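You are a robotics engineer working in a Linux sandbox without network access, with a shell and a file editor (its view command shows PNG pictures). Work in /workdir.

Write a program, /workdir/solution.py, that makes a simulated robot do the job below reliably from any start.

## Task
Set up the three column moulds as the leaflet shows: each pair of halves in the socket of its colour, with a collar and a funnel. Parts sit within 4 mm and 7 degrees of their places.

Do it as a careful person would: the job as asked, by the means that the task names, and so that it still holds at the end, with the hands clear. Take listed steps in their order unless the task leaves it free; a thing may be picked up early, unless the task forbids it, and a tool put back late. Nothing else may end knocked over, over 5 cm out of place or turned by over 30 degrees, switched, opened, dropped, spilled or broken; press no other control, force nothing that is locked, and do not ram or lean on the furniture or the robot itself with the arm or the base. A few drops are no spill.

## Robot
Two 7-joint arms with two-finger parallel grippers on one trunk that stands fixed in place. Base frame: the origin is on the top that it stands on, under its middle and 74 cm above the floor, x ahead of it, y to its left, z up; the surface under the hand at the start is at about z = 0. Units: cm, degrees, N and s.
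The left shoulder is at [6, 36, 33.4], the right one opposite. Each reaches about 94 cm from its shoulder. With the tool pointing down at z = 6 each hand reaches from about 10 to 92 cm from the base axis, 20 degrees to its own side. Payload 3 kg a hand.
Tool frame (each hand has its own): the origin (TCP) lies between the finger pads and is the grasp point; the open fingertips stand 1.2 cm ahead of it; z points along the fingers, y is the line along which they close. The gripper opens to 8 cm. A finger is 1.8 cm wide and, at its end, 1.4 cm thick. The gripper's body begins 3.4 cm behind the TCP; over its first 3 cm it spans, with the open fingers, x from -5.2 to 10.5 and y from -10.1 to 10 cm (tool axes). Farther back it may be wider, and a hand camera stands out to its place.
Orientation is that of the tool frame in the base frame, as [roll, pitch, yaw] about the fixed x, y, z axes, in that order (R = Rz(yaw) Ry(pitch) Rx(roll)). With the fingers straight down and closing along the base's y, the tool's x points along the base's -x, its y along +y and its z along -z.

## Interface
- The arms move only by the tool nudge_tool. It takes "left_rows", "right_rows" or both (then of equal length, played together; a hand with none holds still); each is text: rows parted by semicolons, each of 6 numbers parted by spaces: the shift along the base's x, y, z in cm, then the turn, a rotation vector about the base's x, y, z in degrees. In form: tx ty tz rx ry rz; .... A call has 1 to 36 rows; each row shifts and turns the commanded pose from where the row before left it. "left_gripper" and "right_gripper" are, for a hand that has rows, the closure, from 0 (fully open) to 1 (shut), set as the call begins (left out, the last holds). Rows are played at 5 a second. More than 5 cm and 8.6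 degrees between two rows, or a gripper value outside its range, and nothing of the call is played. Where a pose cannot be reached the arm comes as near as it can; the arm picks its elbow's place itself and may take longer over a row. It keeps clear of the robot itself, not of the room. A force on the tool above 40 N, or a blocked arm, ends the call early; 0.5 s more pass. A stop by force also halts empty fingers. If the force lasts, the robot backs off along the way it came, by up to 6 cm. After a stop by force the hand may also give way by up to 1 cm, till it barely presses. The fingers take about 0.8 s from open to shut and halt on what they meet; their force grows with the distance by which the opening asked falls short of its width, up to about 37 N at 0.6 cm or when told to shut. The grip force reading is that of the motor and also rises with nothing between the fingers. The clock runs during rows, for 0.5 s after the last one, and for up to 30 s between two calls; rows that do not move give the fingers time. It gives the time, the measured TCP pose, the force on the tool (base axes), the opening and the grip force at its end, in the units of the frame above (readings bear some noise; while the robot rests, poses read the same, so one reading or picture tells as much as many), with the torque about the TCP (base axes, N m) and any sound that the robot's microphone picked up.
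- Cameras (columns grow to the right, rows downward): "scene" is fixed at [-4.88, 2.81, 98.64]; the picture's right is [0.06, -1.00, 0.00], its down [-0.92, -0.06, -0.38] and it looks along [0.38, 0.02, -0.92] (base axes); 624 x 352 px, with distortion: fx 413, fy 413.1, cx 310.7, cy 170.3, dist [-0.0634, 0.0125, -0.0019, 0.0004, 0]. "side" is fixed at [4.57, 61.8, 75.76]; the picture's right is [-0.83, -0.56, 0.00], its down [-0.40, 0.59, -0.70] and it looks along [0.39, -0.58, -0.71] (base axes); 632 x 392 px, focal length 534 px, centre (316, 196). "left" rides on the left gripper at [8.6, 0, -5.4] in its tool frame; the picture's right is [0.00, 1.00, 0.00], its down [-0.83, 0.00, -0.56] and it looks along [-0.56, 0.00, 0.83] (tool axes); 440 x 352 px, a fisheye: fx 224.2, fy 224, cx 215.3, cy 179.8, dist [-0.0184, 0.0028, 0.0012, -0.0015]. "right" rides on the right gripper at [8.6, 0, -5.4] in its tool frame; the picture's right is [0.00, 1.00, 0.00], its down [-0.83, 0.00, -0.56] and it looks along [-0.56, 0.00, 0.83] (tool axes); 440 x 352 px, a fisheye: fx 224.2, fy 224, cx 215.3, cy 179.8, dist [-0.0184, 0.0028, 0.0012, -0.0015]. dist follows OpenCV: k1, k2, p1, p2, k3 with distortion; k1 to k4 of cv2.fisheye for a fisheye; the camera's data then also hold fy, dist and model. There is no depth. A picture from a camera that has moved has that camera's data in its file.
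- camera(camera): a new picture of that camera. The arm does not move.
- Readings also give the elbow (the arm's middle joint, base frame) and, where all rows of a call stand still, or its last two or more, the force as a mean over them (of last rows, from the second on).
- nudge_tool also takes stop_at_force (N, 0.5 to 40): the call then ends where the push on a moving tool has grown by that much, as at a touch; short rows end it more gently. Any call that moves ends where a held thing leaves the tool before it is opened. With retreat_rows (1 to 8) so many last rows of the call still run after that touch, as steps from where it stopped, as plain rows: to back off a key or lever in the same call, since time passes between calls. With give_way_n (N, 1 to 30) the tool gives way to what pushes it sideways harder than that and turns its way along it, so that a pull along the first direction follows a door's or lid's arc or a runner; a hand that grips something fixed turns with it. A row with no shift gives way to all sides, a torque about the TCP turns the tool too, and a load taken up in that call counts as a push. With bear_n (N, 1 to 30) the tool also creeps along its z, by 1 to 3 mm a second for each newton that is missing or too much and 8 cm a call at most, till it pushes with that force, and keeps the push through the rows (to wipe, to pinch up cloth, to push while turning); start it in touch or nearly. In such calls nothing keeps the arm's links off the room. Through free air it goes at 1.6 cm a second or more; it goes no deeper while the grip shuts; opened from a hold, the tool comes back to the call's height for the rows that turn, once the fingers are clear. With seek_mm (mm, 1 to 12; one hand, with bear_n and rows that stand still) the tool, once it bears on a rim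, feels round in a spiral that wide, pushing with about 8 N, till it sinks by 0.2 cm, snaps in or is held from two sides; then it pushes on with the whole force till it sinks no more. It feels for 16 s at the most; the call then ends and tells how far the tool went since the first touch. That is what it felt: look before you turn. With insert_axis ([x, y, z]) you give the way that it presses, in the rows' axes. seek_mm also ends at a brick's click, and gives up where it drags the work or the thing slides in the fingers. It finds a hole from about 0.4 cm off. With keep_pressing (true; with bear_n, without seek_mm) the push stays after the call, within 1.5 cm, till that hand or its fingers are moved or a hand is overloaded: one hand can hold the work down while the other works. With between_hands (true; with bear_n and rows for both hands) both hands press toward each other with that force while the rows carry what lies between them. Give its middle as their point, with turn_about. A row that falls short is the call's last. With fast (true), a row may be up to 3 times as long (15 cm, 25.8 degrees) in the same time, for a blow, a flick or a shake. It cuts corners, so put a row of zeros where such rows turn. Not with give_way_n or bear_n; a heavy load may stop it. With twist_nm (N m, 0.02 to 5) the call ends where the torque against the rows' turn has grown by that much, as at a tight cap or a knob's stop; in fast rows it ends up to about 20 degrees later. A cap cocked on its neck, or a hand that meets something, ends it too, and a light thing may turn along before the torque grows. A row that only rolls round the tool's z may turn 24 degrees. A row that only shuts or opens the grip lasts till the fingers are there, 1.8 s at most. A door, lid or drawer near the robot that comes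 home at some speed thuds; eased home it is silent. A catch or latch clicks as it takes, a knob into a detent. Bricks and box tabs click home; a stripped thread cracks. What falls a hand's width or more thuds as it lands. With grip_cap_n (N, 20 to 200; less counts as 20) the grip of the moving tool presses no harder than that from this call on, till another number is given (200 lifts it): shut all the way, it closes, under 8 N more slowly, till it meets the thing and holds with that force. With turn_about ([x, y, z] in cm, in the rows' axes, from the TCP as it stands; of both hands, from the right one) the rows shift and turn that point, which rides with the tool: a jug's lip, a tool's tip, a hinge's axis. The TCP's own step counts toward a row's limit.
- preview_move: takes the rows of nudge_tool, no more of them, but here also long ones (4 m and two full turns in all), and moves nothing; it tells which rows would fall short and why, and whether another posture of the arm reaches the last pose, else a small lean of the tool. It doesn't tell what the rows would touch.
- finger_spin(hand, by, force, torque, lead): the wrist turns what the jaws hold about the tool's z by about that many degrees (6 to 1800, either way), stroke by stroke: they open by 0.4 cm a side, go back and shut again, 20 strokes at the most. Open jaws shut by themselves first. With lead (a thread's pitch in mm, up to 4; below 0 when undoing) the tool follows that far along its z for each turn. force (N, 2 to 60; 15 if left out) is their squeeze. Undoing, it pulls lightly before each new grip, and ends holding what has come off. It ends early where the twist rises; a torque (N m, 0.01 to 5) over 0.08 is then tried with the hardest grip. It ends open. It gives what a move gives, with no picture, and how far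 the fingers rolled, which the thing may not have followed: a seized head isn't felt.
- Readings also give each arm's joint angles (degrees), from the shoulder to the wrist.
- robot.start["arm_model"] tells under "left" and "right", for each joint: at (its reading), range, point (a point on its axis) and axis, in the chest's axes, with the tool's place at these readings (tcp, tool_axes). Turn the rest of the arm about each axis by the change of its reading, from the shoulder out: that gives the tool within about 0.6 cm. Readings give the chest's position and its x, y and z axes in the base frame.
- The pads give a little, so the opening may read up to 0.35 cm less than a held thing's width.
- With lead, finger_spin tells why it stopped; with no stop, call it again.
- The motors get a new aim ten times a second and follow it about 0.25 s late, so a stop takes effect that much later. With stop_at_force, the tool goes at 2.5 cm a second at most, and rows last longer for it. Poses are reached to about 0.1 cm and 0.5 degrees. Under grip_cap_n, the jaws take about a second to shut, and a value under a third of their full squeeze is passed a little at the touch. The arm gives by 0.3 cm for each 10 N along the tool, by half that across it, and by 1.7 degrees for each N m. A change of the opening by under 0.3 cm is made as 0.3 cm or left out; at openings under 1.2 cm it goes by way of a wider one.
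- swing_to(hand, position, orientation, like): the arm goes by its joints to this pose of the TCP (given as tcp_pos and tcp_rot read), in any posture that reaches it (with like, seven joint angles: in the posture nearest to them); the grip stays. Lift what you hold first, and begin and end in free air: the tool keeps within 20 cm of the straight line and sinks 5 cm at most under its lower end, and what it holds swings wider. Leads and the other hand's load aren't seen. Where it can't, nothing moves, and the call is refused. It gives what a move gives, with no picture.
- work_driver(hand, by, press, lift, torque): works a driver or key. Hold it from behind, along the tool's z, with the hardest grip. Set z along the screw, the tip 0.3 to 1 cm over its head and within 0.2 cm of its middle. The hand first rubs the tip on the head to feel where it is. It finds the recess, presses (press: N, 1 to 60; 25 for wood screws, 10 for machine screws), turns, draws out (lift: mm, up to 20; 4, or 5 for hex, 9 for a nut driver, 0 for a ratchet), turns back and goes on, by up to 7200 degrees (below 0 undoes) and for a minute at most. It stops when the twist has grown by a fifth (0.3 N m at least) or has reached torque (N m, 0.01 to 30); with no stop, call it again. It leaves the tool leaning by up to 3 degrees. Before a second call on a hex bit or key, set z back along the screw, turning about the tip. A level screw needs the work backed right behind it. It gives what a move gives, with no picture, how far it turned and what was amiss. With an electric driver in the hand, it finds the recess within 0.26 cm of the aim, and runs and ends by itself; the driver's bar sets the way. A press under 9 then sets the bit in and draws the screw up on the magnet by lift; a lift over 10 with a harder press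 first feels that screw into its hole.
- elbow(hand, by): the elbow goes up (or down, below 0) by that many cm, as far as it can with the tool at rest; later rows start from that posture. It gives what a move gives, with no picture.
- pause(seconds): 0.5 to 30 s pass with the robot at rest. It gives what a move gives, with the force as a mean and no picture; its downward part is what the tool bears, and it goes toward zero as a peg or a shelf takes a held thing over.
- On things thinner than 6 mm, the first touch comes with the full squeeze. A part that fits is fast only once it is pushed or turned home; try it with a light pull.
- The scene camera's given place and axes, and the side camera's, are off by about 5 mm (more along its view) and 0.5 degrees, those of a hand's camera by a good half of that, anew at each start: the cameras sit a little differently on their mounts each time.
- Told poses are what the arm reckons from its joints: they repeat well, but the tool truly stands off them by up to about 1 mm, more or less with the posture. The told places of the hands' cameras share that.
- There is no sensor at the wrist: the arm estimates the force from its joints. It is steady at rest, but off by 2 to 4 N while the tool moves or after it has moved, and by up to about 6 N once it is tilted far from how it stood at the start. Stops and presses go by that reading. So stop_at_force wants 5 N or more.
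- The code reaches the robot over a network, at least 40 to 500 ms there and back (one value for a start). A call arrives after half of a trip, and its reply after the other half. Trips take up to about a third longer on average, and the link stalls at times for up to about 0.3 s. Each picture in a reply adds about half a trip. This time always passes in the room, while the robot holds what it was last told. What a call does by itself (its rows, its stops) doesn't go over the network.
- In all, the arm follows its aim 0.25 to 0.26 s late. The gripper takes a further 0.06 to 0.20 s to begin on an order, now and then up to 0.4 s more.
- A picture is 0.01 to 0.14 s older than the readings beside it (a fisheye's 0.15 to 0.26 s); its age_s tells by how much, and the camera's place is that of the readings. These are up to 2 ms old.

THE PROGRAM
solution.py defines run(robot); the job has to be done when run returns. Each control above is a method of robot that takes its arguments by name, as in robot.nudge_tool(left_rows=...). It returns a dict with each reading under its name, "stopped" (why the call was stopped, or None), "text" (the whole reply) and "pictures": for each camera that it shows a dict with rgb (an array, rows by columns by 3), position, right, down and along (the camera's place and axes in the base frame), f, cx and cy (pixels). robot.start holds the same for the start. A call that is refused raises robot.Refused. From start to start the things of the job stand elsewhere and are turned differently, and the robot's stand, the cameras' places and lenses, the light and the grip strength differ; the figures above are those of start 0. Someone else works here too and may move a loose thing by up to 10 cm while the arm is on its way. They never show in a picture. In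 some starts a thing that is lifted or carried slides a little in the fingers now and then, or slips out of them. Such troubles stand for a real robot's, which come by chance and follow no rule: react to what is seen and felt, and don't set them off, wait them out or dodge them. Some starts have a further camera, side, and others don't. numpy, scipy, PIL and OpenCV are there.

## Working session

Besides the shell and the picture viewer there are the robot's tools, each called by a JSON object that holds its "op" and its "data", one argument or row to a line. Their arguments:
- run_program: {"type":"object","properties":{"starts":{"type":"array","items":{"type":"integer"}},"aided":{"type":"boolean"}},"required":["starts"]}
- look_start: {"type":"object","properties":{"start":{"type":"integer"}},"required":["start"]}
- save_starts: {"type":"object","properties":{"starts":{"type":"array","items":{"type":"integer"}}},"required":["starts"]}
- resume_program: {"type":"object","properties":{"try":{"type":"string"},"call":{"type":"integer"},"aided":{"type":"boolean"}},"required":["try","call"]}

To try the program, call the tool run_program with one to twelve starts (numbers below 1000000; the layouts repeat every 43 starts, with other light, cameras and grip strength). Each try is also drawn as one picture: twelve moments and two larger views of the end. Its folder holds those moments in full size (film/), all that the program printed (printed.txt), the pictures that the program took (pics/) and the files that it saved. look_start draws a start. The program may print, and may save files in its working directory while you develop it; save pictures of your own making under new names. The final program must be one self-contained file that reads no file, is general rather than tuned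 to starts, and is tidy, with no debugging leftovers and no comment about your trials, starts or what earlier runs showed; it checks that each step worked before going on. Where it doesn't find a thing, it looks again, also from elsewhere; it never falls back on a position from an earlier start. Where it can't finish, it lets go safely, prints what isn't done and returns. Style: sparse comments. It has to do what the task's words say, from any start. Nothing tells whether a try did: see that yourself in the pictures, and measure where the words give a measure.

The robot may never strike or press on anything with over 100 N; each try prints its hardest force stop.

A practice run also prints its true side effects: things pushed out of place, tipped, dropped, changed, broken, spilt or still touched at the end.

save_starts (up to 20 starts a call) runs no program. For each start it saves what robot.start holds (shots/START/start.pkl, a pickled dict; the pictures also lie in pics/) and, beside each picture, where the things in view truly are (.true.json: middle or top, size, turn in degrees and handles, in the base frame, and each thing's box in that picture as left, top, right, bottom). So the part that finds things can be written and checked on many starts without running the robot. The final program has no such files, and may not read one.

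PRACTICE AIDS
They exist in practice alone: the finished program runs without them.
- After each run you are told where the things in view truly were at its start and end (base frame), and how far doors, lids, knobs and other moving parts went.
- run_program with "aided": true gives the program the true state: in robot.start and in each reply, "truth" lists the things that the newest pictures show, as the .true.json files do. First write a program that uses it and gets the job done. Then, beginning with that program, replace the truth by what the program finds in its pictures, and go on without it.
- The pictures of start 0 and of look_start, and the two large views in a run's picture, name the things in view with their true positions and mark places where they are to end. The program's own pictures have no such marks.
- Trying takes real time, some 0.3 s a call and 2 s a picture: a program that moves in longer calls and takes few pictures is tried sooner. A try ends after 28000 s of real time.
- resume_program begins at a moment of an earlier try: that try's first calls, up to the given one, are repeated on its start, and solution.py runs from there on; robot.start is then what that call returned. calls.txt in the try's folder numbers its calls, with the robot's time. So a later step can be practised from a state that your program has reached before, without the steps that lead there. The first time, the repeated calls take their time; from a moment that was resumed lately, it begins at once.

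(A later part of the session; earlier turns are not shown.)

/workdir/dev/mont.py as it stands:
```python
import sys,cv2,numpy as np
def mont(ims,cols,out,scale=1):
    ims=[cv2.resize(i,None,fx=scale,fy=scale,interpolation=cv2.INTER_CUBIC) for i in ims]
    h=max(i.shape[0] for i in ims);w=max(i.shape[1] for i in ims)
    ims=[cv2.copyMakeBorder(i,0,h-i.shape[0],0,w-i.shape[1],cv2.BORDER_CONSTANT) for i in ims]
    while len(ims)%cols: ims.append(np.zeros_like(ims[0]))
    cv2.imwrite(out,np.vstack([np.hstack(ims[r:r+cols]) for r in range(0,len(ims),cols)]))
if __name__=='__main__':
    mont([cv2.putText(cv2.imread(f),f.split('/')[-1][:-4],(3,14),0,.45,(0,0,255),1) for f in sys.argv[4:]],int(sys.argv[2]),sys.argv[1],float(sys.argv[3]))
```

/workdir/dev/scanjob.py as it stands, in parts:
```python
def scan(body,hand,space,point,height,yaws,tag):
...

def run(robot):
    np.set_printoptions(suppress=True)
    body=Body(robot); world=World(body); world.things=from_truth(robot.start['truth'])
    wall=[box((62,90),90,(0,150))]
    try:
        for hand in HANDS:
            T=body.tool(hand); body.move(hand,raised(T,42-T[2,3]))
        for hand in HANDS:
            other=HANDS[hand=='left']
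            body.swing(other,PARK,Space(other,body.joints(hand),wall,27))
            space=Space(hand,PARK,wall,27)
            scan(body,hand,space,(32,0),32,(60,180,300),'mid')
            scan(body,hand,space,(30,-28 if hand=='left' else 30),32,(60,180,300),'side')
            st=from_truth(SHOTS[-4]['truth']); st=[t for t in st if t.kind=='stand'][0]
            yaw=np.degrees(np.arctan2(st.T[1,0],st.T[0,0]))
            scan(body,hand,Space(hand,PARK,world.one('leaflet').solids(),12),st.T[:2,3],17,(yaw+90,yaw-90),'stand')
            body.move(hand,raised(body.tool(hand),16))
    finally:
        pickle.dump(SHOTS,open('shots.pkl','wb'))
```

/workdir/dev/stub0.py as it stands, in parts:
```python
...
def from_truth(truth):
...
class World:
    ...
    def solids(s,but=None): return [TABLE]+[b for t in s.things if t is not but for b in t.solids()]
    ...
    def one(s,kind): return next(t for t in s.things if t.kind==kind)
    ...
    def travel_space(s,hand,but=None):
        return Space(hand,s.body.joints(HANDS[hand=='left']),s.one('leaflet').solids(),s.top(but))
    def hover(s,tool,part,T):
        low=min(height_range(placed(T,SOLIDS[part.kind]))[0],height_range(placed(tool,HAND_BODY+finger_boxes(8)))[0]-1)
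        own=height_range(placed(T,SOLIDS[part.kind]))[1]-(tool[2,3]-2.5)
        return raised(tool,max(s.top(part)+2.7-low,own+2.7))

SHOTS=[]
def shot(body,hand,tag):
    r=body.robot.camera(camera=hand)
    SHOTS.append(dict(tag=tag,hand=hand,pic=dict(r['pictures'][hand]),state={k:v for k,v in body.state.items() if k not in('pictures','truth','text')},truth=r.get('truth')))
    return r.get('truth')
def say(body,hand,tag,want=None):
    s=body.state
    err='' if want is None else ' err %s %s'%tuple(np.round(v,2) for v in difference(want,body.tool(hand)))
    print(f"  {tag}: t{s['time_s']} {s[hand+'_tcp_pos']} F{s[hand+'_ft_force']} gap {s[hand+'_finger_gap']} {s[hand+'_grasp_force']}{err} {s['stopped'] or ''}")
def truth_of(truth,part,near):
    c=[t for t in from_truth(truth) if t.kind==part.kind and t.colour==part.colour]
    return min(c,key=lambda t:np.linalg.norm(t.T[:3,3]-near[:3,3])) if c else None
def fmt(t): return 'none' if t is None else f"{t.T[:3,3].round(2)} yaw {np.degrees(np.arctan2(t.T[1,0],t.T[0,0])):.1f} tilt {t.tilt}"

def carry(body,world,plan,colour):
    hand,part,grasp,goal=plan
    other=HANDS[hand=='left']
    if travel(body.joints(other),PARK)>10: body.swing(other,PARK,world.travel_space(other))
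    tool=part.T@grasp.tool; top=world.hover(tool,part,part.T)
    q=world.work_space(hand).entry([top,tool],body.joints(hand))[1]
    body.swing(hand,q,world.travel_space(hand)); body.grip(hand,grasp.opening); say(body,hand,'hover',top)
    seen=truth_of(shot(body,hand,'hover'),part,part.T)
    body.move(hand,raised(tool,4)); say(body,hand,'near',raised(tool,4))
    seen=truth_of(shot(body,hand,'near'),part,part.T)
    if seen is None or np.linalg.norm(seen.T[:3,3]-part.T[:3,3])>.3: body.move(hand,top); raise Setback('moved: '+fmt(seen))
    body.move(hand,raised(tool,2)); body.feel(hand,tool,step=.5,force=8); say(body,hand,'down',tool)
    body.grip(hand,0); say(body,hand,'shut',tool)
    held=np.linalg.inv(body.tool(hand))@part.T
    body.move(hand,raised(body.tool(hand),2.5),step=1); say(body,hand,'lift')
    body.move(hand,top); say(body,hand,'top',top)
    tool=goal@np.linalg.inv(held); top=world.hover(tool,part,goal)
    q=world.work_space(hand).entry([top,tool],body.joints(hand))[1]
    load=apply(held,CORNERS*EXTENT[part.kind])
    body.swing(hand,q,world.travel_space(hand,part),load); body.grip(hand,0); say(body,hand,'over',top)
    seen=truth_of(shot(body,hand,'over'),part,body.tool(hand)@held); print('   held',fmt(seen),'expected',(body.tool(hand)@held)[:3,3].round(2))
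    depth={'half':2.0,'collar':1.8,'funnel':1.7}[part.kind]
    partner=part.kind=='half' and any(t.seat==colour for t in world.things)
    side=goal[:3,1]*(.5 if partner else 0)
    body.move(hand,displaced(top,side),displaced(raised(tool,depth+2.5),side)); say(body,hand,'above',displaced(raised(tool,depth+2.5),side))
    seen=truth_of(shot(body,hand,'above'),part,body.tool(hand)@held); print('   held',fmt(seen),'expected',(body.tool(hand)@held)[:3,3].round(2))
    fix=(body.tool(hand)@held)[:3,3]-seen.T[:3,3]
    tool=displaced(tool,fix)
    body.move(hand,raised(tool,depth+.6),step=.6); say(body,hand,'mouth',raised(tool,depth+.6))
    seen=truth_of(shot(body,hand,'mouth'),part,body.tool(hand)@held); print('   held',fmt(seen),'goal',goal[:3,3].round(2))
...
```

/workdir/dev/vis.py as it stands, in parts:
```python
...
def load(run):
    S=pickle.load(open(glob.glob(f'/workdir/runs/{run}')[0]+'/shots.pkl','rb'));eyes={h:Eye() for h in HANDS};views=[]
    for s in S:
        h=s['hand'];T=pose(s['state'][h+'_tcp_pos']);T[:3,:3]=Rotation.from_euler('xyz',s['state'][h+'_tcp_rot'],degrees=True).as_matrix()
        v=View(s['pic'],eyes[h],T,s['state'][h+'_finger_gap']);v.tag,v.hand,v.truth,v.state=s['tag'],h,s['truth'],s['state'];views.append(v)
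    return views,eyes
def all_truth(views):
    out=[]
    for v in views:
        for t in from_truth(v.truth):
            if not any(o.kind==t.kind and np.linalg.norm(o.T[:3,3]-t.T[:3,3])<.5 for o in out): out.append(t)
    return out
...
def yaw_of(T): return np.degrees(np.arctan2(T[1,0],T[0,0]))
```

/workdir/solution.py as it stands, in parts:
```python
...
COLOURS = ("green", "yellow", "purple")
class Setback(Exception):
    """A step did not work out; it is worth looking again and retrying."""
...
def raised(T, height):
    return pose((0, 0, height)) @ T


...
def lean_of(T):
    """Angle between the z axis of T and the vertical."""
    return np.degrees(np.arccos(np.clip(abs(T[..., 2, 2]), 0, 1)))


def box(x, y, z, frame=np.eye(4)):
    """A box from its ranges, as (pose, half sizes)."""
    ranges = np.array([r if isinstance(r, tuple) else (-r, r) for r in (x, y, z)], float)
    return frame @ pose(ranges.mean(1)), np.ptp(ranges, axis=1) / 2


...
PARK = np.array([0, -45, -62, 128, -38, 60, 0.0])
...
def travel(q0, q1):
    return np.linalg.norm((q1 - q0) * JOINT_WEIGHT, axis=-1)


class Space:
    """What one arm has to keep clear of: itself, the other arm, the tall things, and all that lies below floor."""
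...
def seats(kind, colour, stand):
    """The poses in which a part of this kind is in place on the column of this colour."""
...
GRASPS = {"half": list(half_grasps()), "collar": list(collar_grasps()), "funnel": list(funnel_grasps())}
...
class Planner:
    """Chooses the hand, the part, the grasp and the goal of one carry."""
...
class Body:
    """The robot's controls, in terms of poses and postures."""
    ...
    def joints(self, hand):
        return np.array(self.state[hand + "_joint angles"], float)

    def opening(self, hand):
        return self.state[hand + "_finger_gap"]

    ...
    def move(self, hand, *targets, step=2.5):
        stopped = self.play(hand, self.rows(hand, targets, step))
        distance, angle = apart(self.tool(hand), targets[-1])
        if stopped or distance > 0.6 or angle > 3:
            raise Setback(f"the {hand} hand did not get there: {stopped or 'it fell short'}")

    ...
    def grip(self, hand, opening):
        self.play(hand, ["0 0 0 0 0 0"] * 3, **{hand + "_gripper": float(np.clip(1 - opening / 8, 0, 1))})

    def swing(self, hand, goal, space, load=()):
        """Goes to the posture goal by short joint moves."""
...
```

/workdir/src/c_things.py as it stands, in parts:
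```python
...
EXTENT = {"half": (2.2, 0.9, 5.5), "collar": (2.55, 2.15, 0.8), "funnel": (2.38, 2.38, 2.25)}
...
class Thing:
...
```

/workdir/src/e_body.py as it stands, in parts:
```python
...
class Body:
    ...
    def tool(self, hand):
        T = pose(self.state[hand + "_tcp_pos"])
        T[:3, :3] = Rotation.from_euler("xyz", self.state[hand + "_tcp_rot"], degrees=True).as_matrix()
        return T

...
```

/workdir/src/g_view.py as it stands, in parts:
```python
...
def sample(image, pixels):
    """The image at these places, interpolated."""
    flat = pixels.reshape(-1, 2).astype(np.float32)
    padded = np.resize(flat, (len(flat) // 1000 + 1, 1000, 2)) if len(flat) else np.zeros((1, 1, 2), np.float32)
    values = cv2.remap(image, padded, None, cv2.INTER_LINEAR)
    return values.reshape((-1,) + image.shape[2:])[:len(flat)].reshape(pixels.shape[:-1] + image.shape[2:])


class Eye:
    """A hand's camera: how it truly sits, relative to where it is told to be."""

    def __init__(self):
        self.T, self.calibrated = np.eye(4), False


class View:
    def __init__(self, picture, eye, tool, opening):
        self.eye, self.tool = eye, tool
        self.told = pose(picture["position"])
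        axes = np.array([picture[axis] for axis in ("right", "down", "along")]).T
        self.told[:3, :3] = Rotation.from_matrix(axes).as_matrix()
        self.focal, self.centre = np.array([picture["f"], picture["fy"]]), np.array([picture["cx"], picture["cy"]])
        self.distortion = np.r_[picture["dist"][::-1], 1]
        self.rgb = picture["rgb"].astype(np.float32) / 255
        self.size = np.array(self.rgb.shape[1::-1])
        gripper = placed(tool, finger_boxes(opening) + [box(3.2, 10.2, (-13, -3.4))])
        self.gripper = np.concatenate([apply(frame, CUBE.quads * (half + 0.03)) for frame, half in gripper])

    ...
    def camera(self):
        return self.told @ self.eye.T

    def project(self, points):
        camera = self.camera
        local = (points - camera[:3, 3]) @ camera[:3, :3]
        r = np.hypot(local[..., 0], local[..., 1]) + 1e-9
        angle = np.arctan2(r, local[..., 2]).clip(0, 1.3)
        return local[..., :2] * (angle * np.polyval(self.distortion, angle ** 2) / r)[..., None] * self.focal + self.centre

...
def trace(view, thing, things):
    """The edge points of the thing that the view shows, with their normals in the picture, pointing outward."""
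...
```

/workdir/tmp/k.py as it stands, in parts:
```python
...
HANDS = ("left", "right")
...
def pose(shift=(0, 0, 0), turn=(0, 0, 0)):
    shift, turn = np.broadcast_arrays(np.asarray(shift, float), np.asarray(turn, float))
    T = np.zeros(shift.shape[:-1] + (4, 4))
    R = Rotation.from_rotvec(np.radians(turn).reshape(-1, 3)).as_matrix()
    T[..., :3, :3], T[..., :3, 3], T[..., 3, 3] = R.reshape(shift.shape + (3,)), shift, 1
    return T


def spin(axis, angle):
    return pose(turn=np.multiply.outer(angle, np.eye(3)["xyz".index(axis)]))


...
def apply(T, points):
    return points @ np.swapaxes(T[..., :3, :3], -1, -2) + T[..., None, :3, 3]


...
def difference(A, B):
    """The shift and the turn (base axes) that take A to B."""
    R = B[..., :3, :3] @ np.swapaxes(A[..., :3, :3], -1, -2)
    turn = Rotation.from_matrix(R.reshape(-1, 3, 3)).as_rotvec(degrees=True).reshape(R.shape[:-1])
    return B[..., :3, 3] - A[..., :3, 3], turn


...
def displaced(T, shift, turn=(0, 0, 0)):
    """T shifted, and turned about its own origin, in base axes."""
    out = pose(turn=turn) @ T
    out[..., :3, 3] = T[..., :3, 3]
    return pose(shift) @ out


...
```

View /workdir/tmp/a.png

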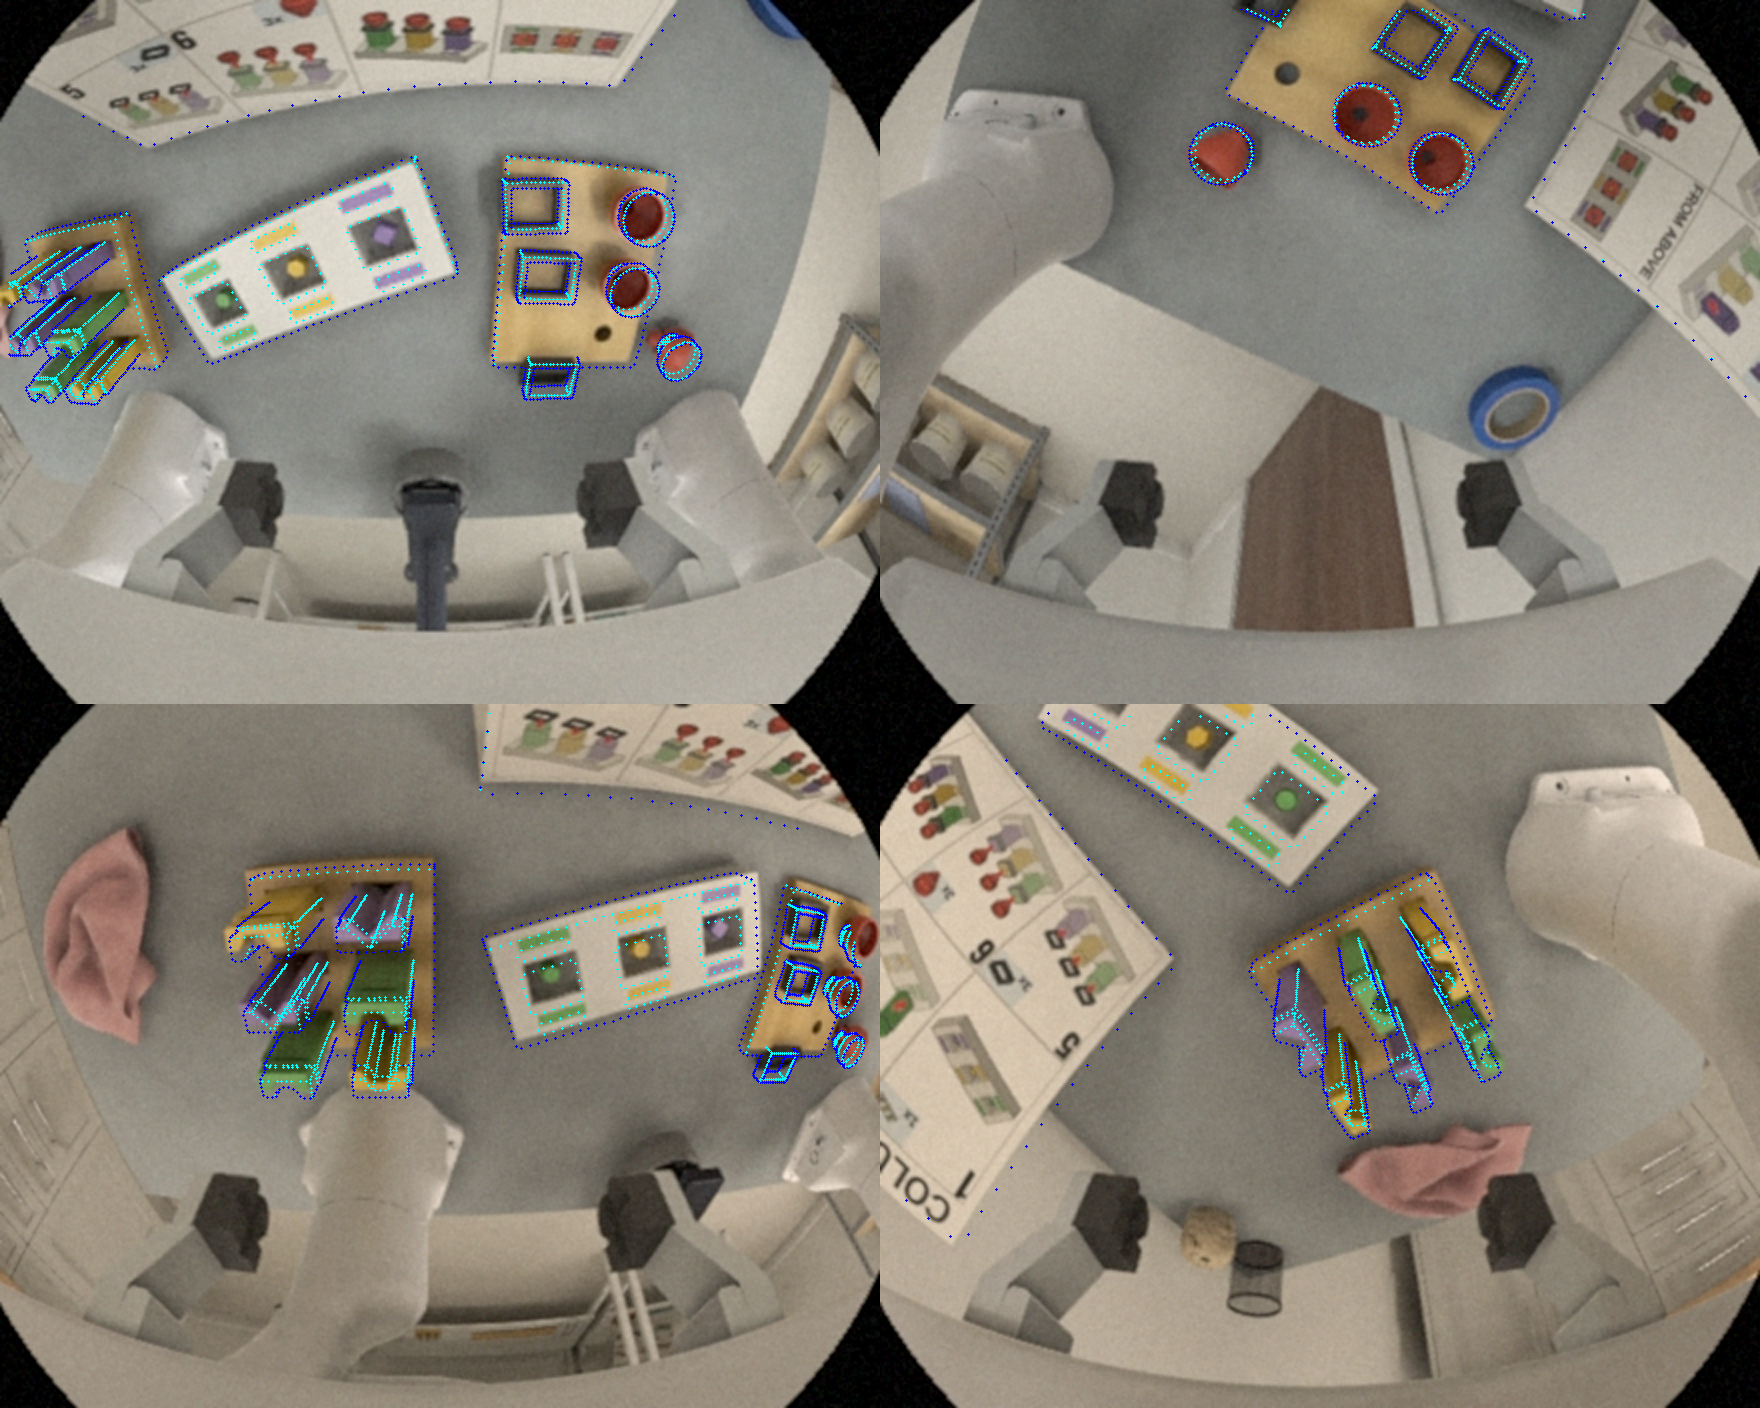

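```bash
cd /workdir; cat > tmp/t3.py <<'E'
exec(open('/workdir/dev/vis.py').read())
views,eyes=load('008_start0')
d={}
for v in views: d.setdefault((v.hand,v.tag),[]).append(np.r_[difference(pose((8.6,0,-5.4),(0,-34,0))@spin('z',90),np.linalg.inv(v.tool)@v.told)])
for k,a in d.items(): print(k,np.mean(a,0),np.std(a,0))
views,eyes=load('009_start15')
for v in views[:8]: print(np.r_[difference(pose((8.6,0,-5.4),(0,-34,0))@spin('z',90),np.linalg.inv(v.tool)@v.told)])
E
python tmp/t3.py
```

```text
('right', 'hover') [ 0.07  0.02 -0.09 -0.02 -0.23  0.03] [0.06 0.03 0.01 0.04 0.01 0.02]
('right', 'near') [ 0.08  0.03 -0.06  0.   -0.22  0.02] [0.05 0.04 0.01 0.04 0.04 0.02]
('right', 'over') [-0.    0.04 -0.09  0.01 -0.24  0.03] [0.04 0.06 0.01 0.02 0.04 0.03]
('right', 'above') [ 0.    0.03 -0.09  0.01 -0.24  0.04] [0.03 0.04 0.05 0.04 0.06 0.02]
('right', 'mouth') [ 0.02  0.05 -0.09 -0.01 -0.26  0.03] [0.03 0.05 0.01 0.04 0.05 0.03]
('right', 'in') [ 0.01  0.04 -0.1   0.   -0.23  0.05] [0.02 0.04 0.02 0.02 0.05 0.03]
('right', 'after') [ 0.    0.04 -0.07  0.01 -0.25  0.02] [0.03 0.05 0.01 0.03 0.05 0.03]
('left', 'hover') [-0.    0.02  0.06  0.03 -0.22  0.05] [0.02 0.03 0.01 0.02 0.04 0.03]
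('left', 'near') [ 0.01  0.02  0.08  0.06 -0.23  0.04] [0.03 0.02 0.02 0.06 0.04 0.03]
('left', 'over') [ 0.01  0.    0.06 -0.   -0.21  0.01] [0.03 0.02 0.01 0.02 0.03 0.03]
('left', 'above') [ 0.02 -0.01  0.05  0.03 -0.23  0.04] [0.02 0.03 0.01 0.03 0.04 0.04]
('left', 'mouth') [-0.   -0.01  0.06 -0.02 -0.18  0.02] [0.03 0.02 0.02 0.08 0.06 0.06]
('left', 'in') [ 0.01 -0.    0.06 -0.01 -0.22  0.03] [0.03 0.02 0.02 0.03 0.02 0.03]
('left', 'after') [ 0.01 -0.01  0.06  0.01 -0.21  0.02] [0.03 0.01 0.01 0.03 0.04 0.03]
[-0.11 -0.01  0.19 -0.03 -0.28 -0.01]
[-0.07  0.03  0.21 -0.12 -0.21 -0.04]
[-0.08 -0.02  0.19  0.11 -0.15 -0.05]
[-0.08 -0.05  0.23  0.11 -0.16 -0.04]
[-0.08  0.03  0.18 -0.09 -0.14 -0.02]
[-0.1   0.06  0.23 -0.   -0.32 -0.01]
[-0.11 -0.    0.22 -0.05 -0.3  -0.04]
[-0.07 -0.01  0.19  0.05 -0.1   0.04]
```

```bash
cd /workdir; cat > tmp/t3.py <<'E'
exec(open('/workdir/dev/vis.py').read())
views,eyes=load('008_start0')
M=pose((8.6,0,-5.4),(0,-34.23,0))@spin('z',90)
for v in views[:21]+views[42:56]: print(v.hand,v.tag.ljust(6),round(yaw_of(v.tool)),np.r_[difference(v.tool@M,v.told)])
E
python tmp/t3.py
```

```text
right hover  0 [ 0.09 -0.06  0.09  0.01  0.   -0.02]
right near   0 [ 0.13 -0.03  0.05 -0.03  0.03  0.01]
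right over   -89 [ 0.08 -0.08  0.08 -0.    0.01 -0.08]
right above  -90 [ 0.03 -0.06  0.11 -0.1   0.01 -0.08]
right mouth  -90 [ 0.07 -0.07  0.1  -0.01  0.03 -0.07]
right in     -89 [ 0.05 -0.04  0.11 -0.07 -0.01 -0.06]
right after  -89 [ 0.07 -0.05  0.07 -0.06 -0.03 -0.07]
right hover  0 [ 0.13 -0.02  0.11 -0.07 -0.   -0.06]
right near   0 [ 0.08 -0.03  0.09 -0.04 -0.01 -0.07]
right over   90 [ 0.08 -0.01  0.08 -0.05 -0.   -0.06]
right above  90 [ 0.08 -0.01  0.08 -0.03  0.01 -0.05]
right mouth  90 [ 0.07 -0.01  0.09  0.02  0.04 -0.02]
right in     90 [ 0.05 -0.02  0.1   0.03  0.01 -0.03]
right after  90 [ 0.09 -0.    0.05 -0.07 -0.01 -0.03]
right hover  0 [ 0.1  -0.01  0.09 -0.04  0.01 -0.01]
right near   0 [ 0.13 -0.07  0.06  0.01 -0.07 -0.04]
right over   90 [ 0.03 -0.03  0.1  -0.06  0.04  0.01]
right above  90 [-0.   -0.03 -0.   -0.02  0.01 -0.04]
right mouth  90 [ 0.09 -0.    0.07 -0.08 -0.02 -0.01]
right in     90 [ 0.07 -0.01  0.12  0.02 -0.01 -0.05]
right after  90 [ 0.07 -0.01  0.09  0.01 -0.01 -0.05]
left hover  90 [ 0.06  0.03 -0.04  0.03  0.01 -0.09]
left near   90 [-0.02  0.03 -0.11 -0.06  0.05 -0.02]
left over   0 [ 0.05 -0.   -0.04 -0.02 -0.05  0.01]
left above  0 [ 0.03  0.   -0.02 -0.02 -0.05 -0.09]
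left mouth  0 [ 0.    0.04 -0.06 -0.17 -0.17 -0.07]
left in     0 [ 0.05 -0.02 -0.07 -0.04 -0.   -0.06]
left after  0 [ 0.04 -0.01 -0.06  0.01 -0.05 -0.06]
left hover  90 [ 0.04  0.01 -0.05 -0.04  0.   -0.07]
left near   90 [ 0.02  0.07 -0.06  0.04 -0.02 -0.07]
left over   0 [ 0.04 -0.04 -0.05 -0.   -0.03 -0.  ]
left above  0 [ 0.05  0.03 -0.04  0.03 -0.03  0.03]
left mouth  0 [ 0.05 -0.01 -0.09 -0.   -0.01  0.01]
left in     0 [ 0.05 -0.03 -0.03 -0.02 -0.02 -0.04]
left after  0 [ 0.07 -0.01 -0.05 -0.02  0.   -0.03]
```

```bash
cd /workdir; python - <<'E'
s=open('src/g_view.py').read()
a=s.index('class Eye:');b=s.index('        self.focal, self.centre')
s=s[:a]+'''class Eye:
    """Where a hand's camera sits in the tool frame."""

    def __init__(self, picture, tool):
        told = pose(picture["position"])
        told[:3, :3] = Rotation.from_matrix(np.array([picture[a] for a in ("right", "down", "along")]).T).as_matrix()
        self.T, self.calibrated = np.linalg.solve(tool, told), False


class View:
    def __init__(self, picture, eye, tool, opening):
        self.eye, self.tool = eye, tool
'''+s[b:]
s=s.replace('return self.told @ self.eye.T','return self.tool @ self.eye.T')
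open('src/g_view.py','w').write(s)
s=open('dev/vis.py').read()
s=s.replace("eyes={h:Eye() for h in HANDS}","eyes={}").replace("        v=View(s['pic']","        eyes.setdefault(h,Eye(s['pic'],T))\n        v=View(s['pic']")
open('dev/vis.py','w').write(s)
E
cat > src/h_fit.py <<'E'

# ---------------------------------------------------------------- fitting shapes to pictures

def find_edges(view, thing, seen, radius):
    """How far along each normal the picture's edge lies, and how much to trust it."""
    steps = np.arange(-radius - 2.5, radius + 2.6, 0.5)
    across = seen.pixels[:, None] + steps[:, None] * seen.normals[:, None]
    beside = (seen.normals[:, ::-1] * (1, -1))[:, None]
    profile = sample(view.rgb, np.stack([across - beside, across, across + beside])).mean(0)
    slope = np.linalg.norm(profile[:, 5:-1] - profile[:, 1:-5] + profile[:, 4:-2] - profile[:, 2:-4], axis=2)
    before, peak, after = slope[:, :-2], slope[:, 1:-1], slope[:, 2:]
    trust = np.clip((peak - 0.035) / 0.1, 0, 1) * (peak >= before) * (peak > after)
    if thing.kind in EXTENT and hasattr(view, "likeness"):
        likeness = sample(view.likeness[thing.colour or thing.kind], across)
        trust *= np.maximum(likeness[:, :-8], likeness[:, 2:-6])
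    best = (trust * peak ** 0.5 * np.exp(-(steps[4:-4] / (radius + 0.5)) ** 2)).argmax(1)
    before, peak, after, trust = (a[np.arange(len(best)), best] for a in (before, peak, after, trust))
    return steps[4:-4][best] + 0.25 * np.clip((before - after) / np.minimum(before - 2 * peak + after, -1e-9), -1, 1), trust


def fit(thing, views, others, spread, radii=(4, 2.5, 1.5, 1.5), axes=np.eye(3), eye=None):
    """Moves the thing, and the eye if one is given, so that its edges lie on those in the views.

    spread: how far off its pose may be, as three shifts and three turns along the axes.
    """
    start, eye_start = thing.T, eye.T if eye else None
    basis = np.kron(np.eye(2), axes)
    prior = np.zeros((12, 12))
    prior[:6, :6] = basis @ np.diag(np.power(spread, -2.0)) @ basis.T
    prior[6:, 6:] = np.eye(6) * (4 if eye else 1e9)
    for radius in radii:
        rows, misses, weights = [], [], []
        for view in views:
            seen = trace(view, thing, others)
            miss, trust = find_edges(view, thing, seen, radius)
            points = apply(thing.T, seen.points)
            pull = ((view.project(points[:, None] + 0.01 * np.eye(3)) - seen.pixels[:, None]) @ seen.normals[..., None])[..., 0] * 100
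            turn = [np.radians(np.cross(points - T[:3, 3], pull)) for T in (thing.T, view.camera)]
            rows.append(np.c_[pull, turn[0], -pull @ view.tool[:3, :3], -turn[1] @ view.tool[:3, :3]])
            misses.append(miss)
            weights.append(trust * seen.weight * np.where(seen.outline | (thing.kind == "stand"), 1, 0.5))
        J, miss, weight = map(np.concatenate, (rows, misses, weights))
        drift = np.concatenate([*difference(start, thing.T), *(difference(eye_start, eye.T) if eye else [np.zeros(6)])])
        step = np.zeros(12)
        for scale in radius * np.array([1, 0.6, 0.4, 0.3]):
            w = weight / (1 + ((miss - J @ step) / scale) ** 2) ** 2 / max(radius / 2, 1) ** 2
            step = np.linalg.solve(J.T @ (J * w[:, None]) + prior, J.T @ (w * miss) - prior @ drift)
        thing.T = displaced(thing.T, step[:3], step[3:6])
        if eye:
            eye.T = displaced(eye.T, step[6:9], step[9:])
    fit.residual = (miss - J @ step)[weight > 0.3]
E
cat > tmp/t3.py <<'E'
exec(open('/workdir/dev/vis.py').read())
for run in ('009_start12','009_start15','009_start39','009_start42'):
    views,eyes=load(run);things=all_truth(views)
    st=[t for t in things if t.kind=='stand'][0]
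    for h in HANDS:
        t0=time.time()
        vs=[v for v in views if v.hand==h and v.tag!='side'];s=Thing('stand',None,st.T);e0=eyes[h].T
        fit(s,vs,[t for t in things if t is not st],(1,1,.01,.01,.01,3),(8,6,4,3,2,1.5,1.5),eye=eyes[h])
        print(run,h,np.r_[difference(st.T,s.T)],'eye',np.r_[difference(e0,eyes[h].T)],'abs',eyes[h].T[:3,3],np.median(abs(fit.residual)).round(2),len(fit.residual),round(time.time()-t0,2))
E
python tmp/t3.py
```

```text
009_start12 left [ 0.02  0.    0.   -0.    0.    0.25] eye [ 0.51  0.09  0.04 -0.01 -0.15 -0.15] abs [ 9.13  0.05 -5.32] 0.17 1305 0.07
009_start12 right [ 0.01  0.03  0.    0.   -0.   -0.05] eye [-0.25  0.17  0.63 -0.21 -0.3  -0.09] abs [ 8.39  0.09 -4.86] 0.16 1305 0.07
009_start15 left [-0.    0.02 -0.    0.    0.   -0.36] eye [ 0.39  0.02 -1.01 -0.15 -0.22  0.04] abs [ 8.88  0.01 -6.23] 0.18 1208 0.08
009_start15 right [ 0.01  0.02  0.    0.    0.   -0.38] eye [-0.56  0.03  0.42 -0.07 -0.33  0.21] abs [ 7.99  0.   -5.07] 0.19 1304 0.08
009_start39 left [-0.01  0.06 -0.    0.    0.   -0.11] eye [ 0.14 -0.11 -0.53 -0.38 -0.13  0.06] abs [ 8.79 -0.09 -5.87] 0.13 1255 0.07
009_start39 right [-0.01  0.06 -0.   -0.    0.   -0.21] eye [-0.05  0.04 -0.04 -0.08 -0.16  0.08] abs [ 8.64  0.1  -5.53] 0.16 1248 0.07
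009_start42 left [ 0.03 -0.01 -0.    0.    0.   -0.31] eye [ 0.21  0.28 -0.48  0.03  0.01 -0.02] abs [ 8.84  0.28 -5.82] 0.15 1314 0.07
009_start42 right [ 0.02  0.03  0.    0.   -0.   -0.3 ] eye [ 0.05 -0.    0.4  -0.33 -0.29 -0.24] abs [ 8.6  -0.03 -5.09] 0.12 1299 0.07
```

```bash
cd /workdir; python - <<'E'
s=open('dev/scanjob.py').read()
s=s[:s.index('def run(robot)')]+'''
LOG=open('log.txt','w')
import builtins
def print(*a): builtins.print(*a,file=LOG,flush=True)
def survey(body,world,hands=HANDS,close=True,tag=''):
    wall=[box((62,90),90,(0,150))]
    for hand in HANDS:
        T=body.tool(hand)
        if T[2,3]<33: body.move(hand,raised(T,34-T[2,3]))
    for hand in hands:
        other=HANDS[hand=='left']
        if travel(body.joints(other),PARK)>10: body.swing(other,PARK,Space(other,body.joints(hand),wall,27))
        space=Space(hand,PARK,wall,27)
        scan(body,hand,space,(32,0),32,(60,180,300),tag+'mid')
        scan(body,hand,space,(30,-28 if hand=='left' else 30),32,(60,180,300),tag+'side')
        if close:
            st=from_truth(SHOTS[-4]['truth']); st=[t for t in st if t.kind=='stand'][0]
            yaw=np.degrees(np.arctan2(st.T[1,0],st.T[0,0]))
            scan(body,hand,Space(hand,PARK,world.one('leaflet').solids(),12),st.T[:2,3],17,(yaw+90,yaw-90),'stand')
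            body.move(hand,raised(body.tool(hand),16))
    things=[]
    for s in SHOTS[::-1][:16 if close else 6*len(hands)]:
        for t in from_truth(s['truth']):
            if not any(o.kind==t.kind and np.linalg.norm(o.T[:3,3]-t.T[:3,3])<.5 for o in things): things.append(t)
    things+=[t for t in world.things if t.kind not in EXTENT and not any(o.kind==t.kind for o in things)]
    world.things=things
    for t in things:
        for c in COLOURS:
            if t.kind in EXTENT and any(np.linalg.norm(g[:3,3]-t.T[:3,3])<.5 for g in seats(t.kind,c,world.one('stand'))): t.seat=c
    print('SURVEY',[(str(t),fmt(t),t.seat) for t in things if t.kind in EXTENT or t.kind=='stand'])

def run(robot):
    np.set_printoptions(suppress=True)
    body=Body(robot); world=World(body); world.things=from_truth(robot.start['truth'])
    try:
        for hand in HANDS:
            T=body.tool(hand); body.move(hand,raised(T,42-T[2,3]))
        survey(body,world)
        for kind,colour in [('half',c) for c in COLOURS for _ in 'ab']+[(k,c) for k in('collar','funnel') for c in COLOURS]:
            if kind!='half' and sum(t.seat==colour for t in world.things)<2+(kind=='funnel'): continue
            for attempt in range(3):
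                t0=time.time()
                goals=seats(kind,colour,world.one('stand'))
                goals=[g for g in goals if not any(t.seat and t.kind==kind and np.linalg.norm(t.T[:3,3]-g[:3,3])<.9 for t in world.things)]
                parts=[t for t in world.things if t.kind==kind and not t.seat and t.colour in(None,colour) and t.tilt<3]
                P=Planner(world,body); plan=P.best([(0,p,g,goal) for p in parts for g in GRASPS[kind] if g.fits for goal in goals])
                if plan is None: print('no plan',kind,colour); break
                print(kind,colour,plan.hand,plan.part.T[:3,3].round(1),'width',plan.grasp.width,'at',plan.grasp.tool[:3,3].round(2),'lean',lean_of(plan.grasp.tool).round(),'cost',round(P.cost,1),'plan time',round(time.time()-t0,1))
                try: carry(body,world,plan,colour); break
                except Setback as e:
                    print('SETBACK',e); say(body,plan.hand,'state')
                    shot(body,plan.hand,'trouble'); body.grip(plan.hand,min(body.opening(plan.hand)+1,8))
                    survey(body,world,close=False,tag='re')
        for hand in HANDS: body.swing(hand,PARK,world.travel_space(hand))
    except Exception:
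        import traceback; print(traceback.format_exc())
    finally:
        pickle.dump(SHOTS,open('shots.pkl','wb'))
'''
open('dev/scanjob.py','w').write(s)
s=open('dev/stub0.py').read()
s=s.replace("    depth={'half'","""    if body.opening(hand)<grasp.width-.8: raise Setback('lost')
    st=truth_of(SHOTS[-1]['truth'],world.one('stand'),goal)
    if np.linalg.norm(st.T[:3,3]-world.one('stand').T[:3,3])>.15: print('STAND MOVED',fmt(st)); goal=st.T@np.linalg.inv(world.one('stand').T)@goal; tool=goal@np.linalg.inv(held); top=world.hover(tool,part,goal); raise Setback('stand')
    depth={'half'""")
s=s.replace("    body.move(hand,top)\n    part.T","    body.move(hand,top)\n    if np.linalg.norm(seen.T[:3,3]-goal[:3,3])>.4: raise Setback('not seated')\n    part.T")
s=s.replace("    seen=truth_of(shot(body,hand,'hover'),part,part.T)\n","    seen=truth_of(shot(body,hand,'hover'),part,part.T)\n    if seen is None or np.linalg.norm(seen.T[:3,3]-part.T[:3,3])>.3: raise Setback('moved at hover: '+fmt(seen))\n")
open('dev/stub0.py','w').write(s)
E
cat src/{a_head,b_arm,c_things,d_plan,e_body}.py dev/stub0.py dev/scanjob.py > solution.py
```

```text
(no output)
```

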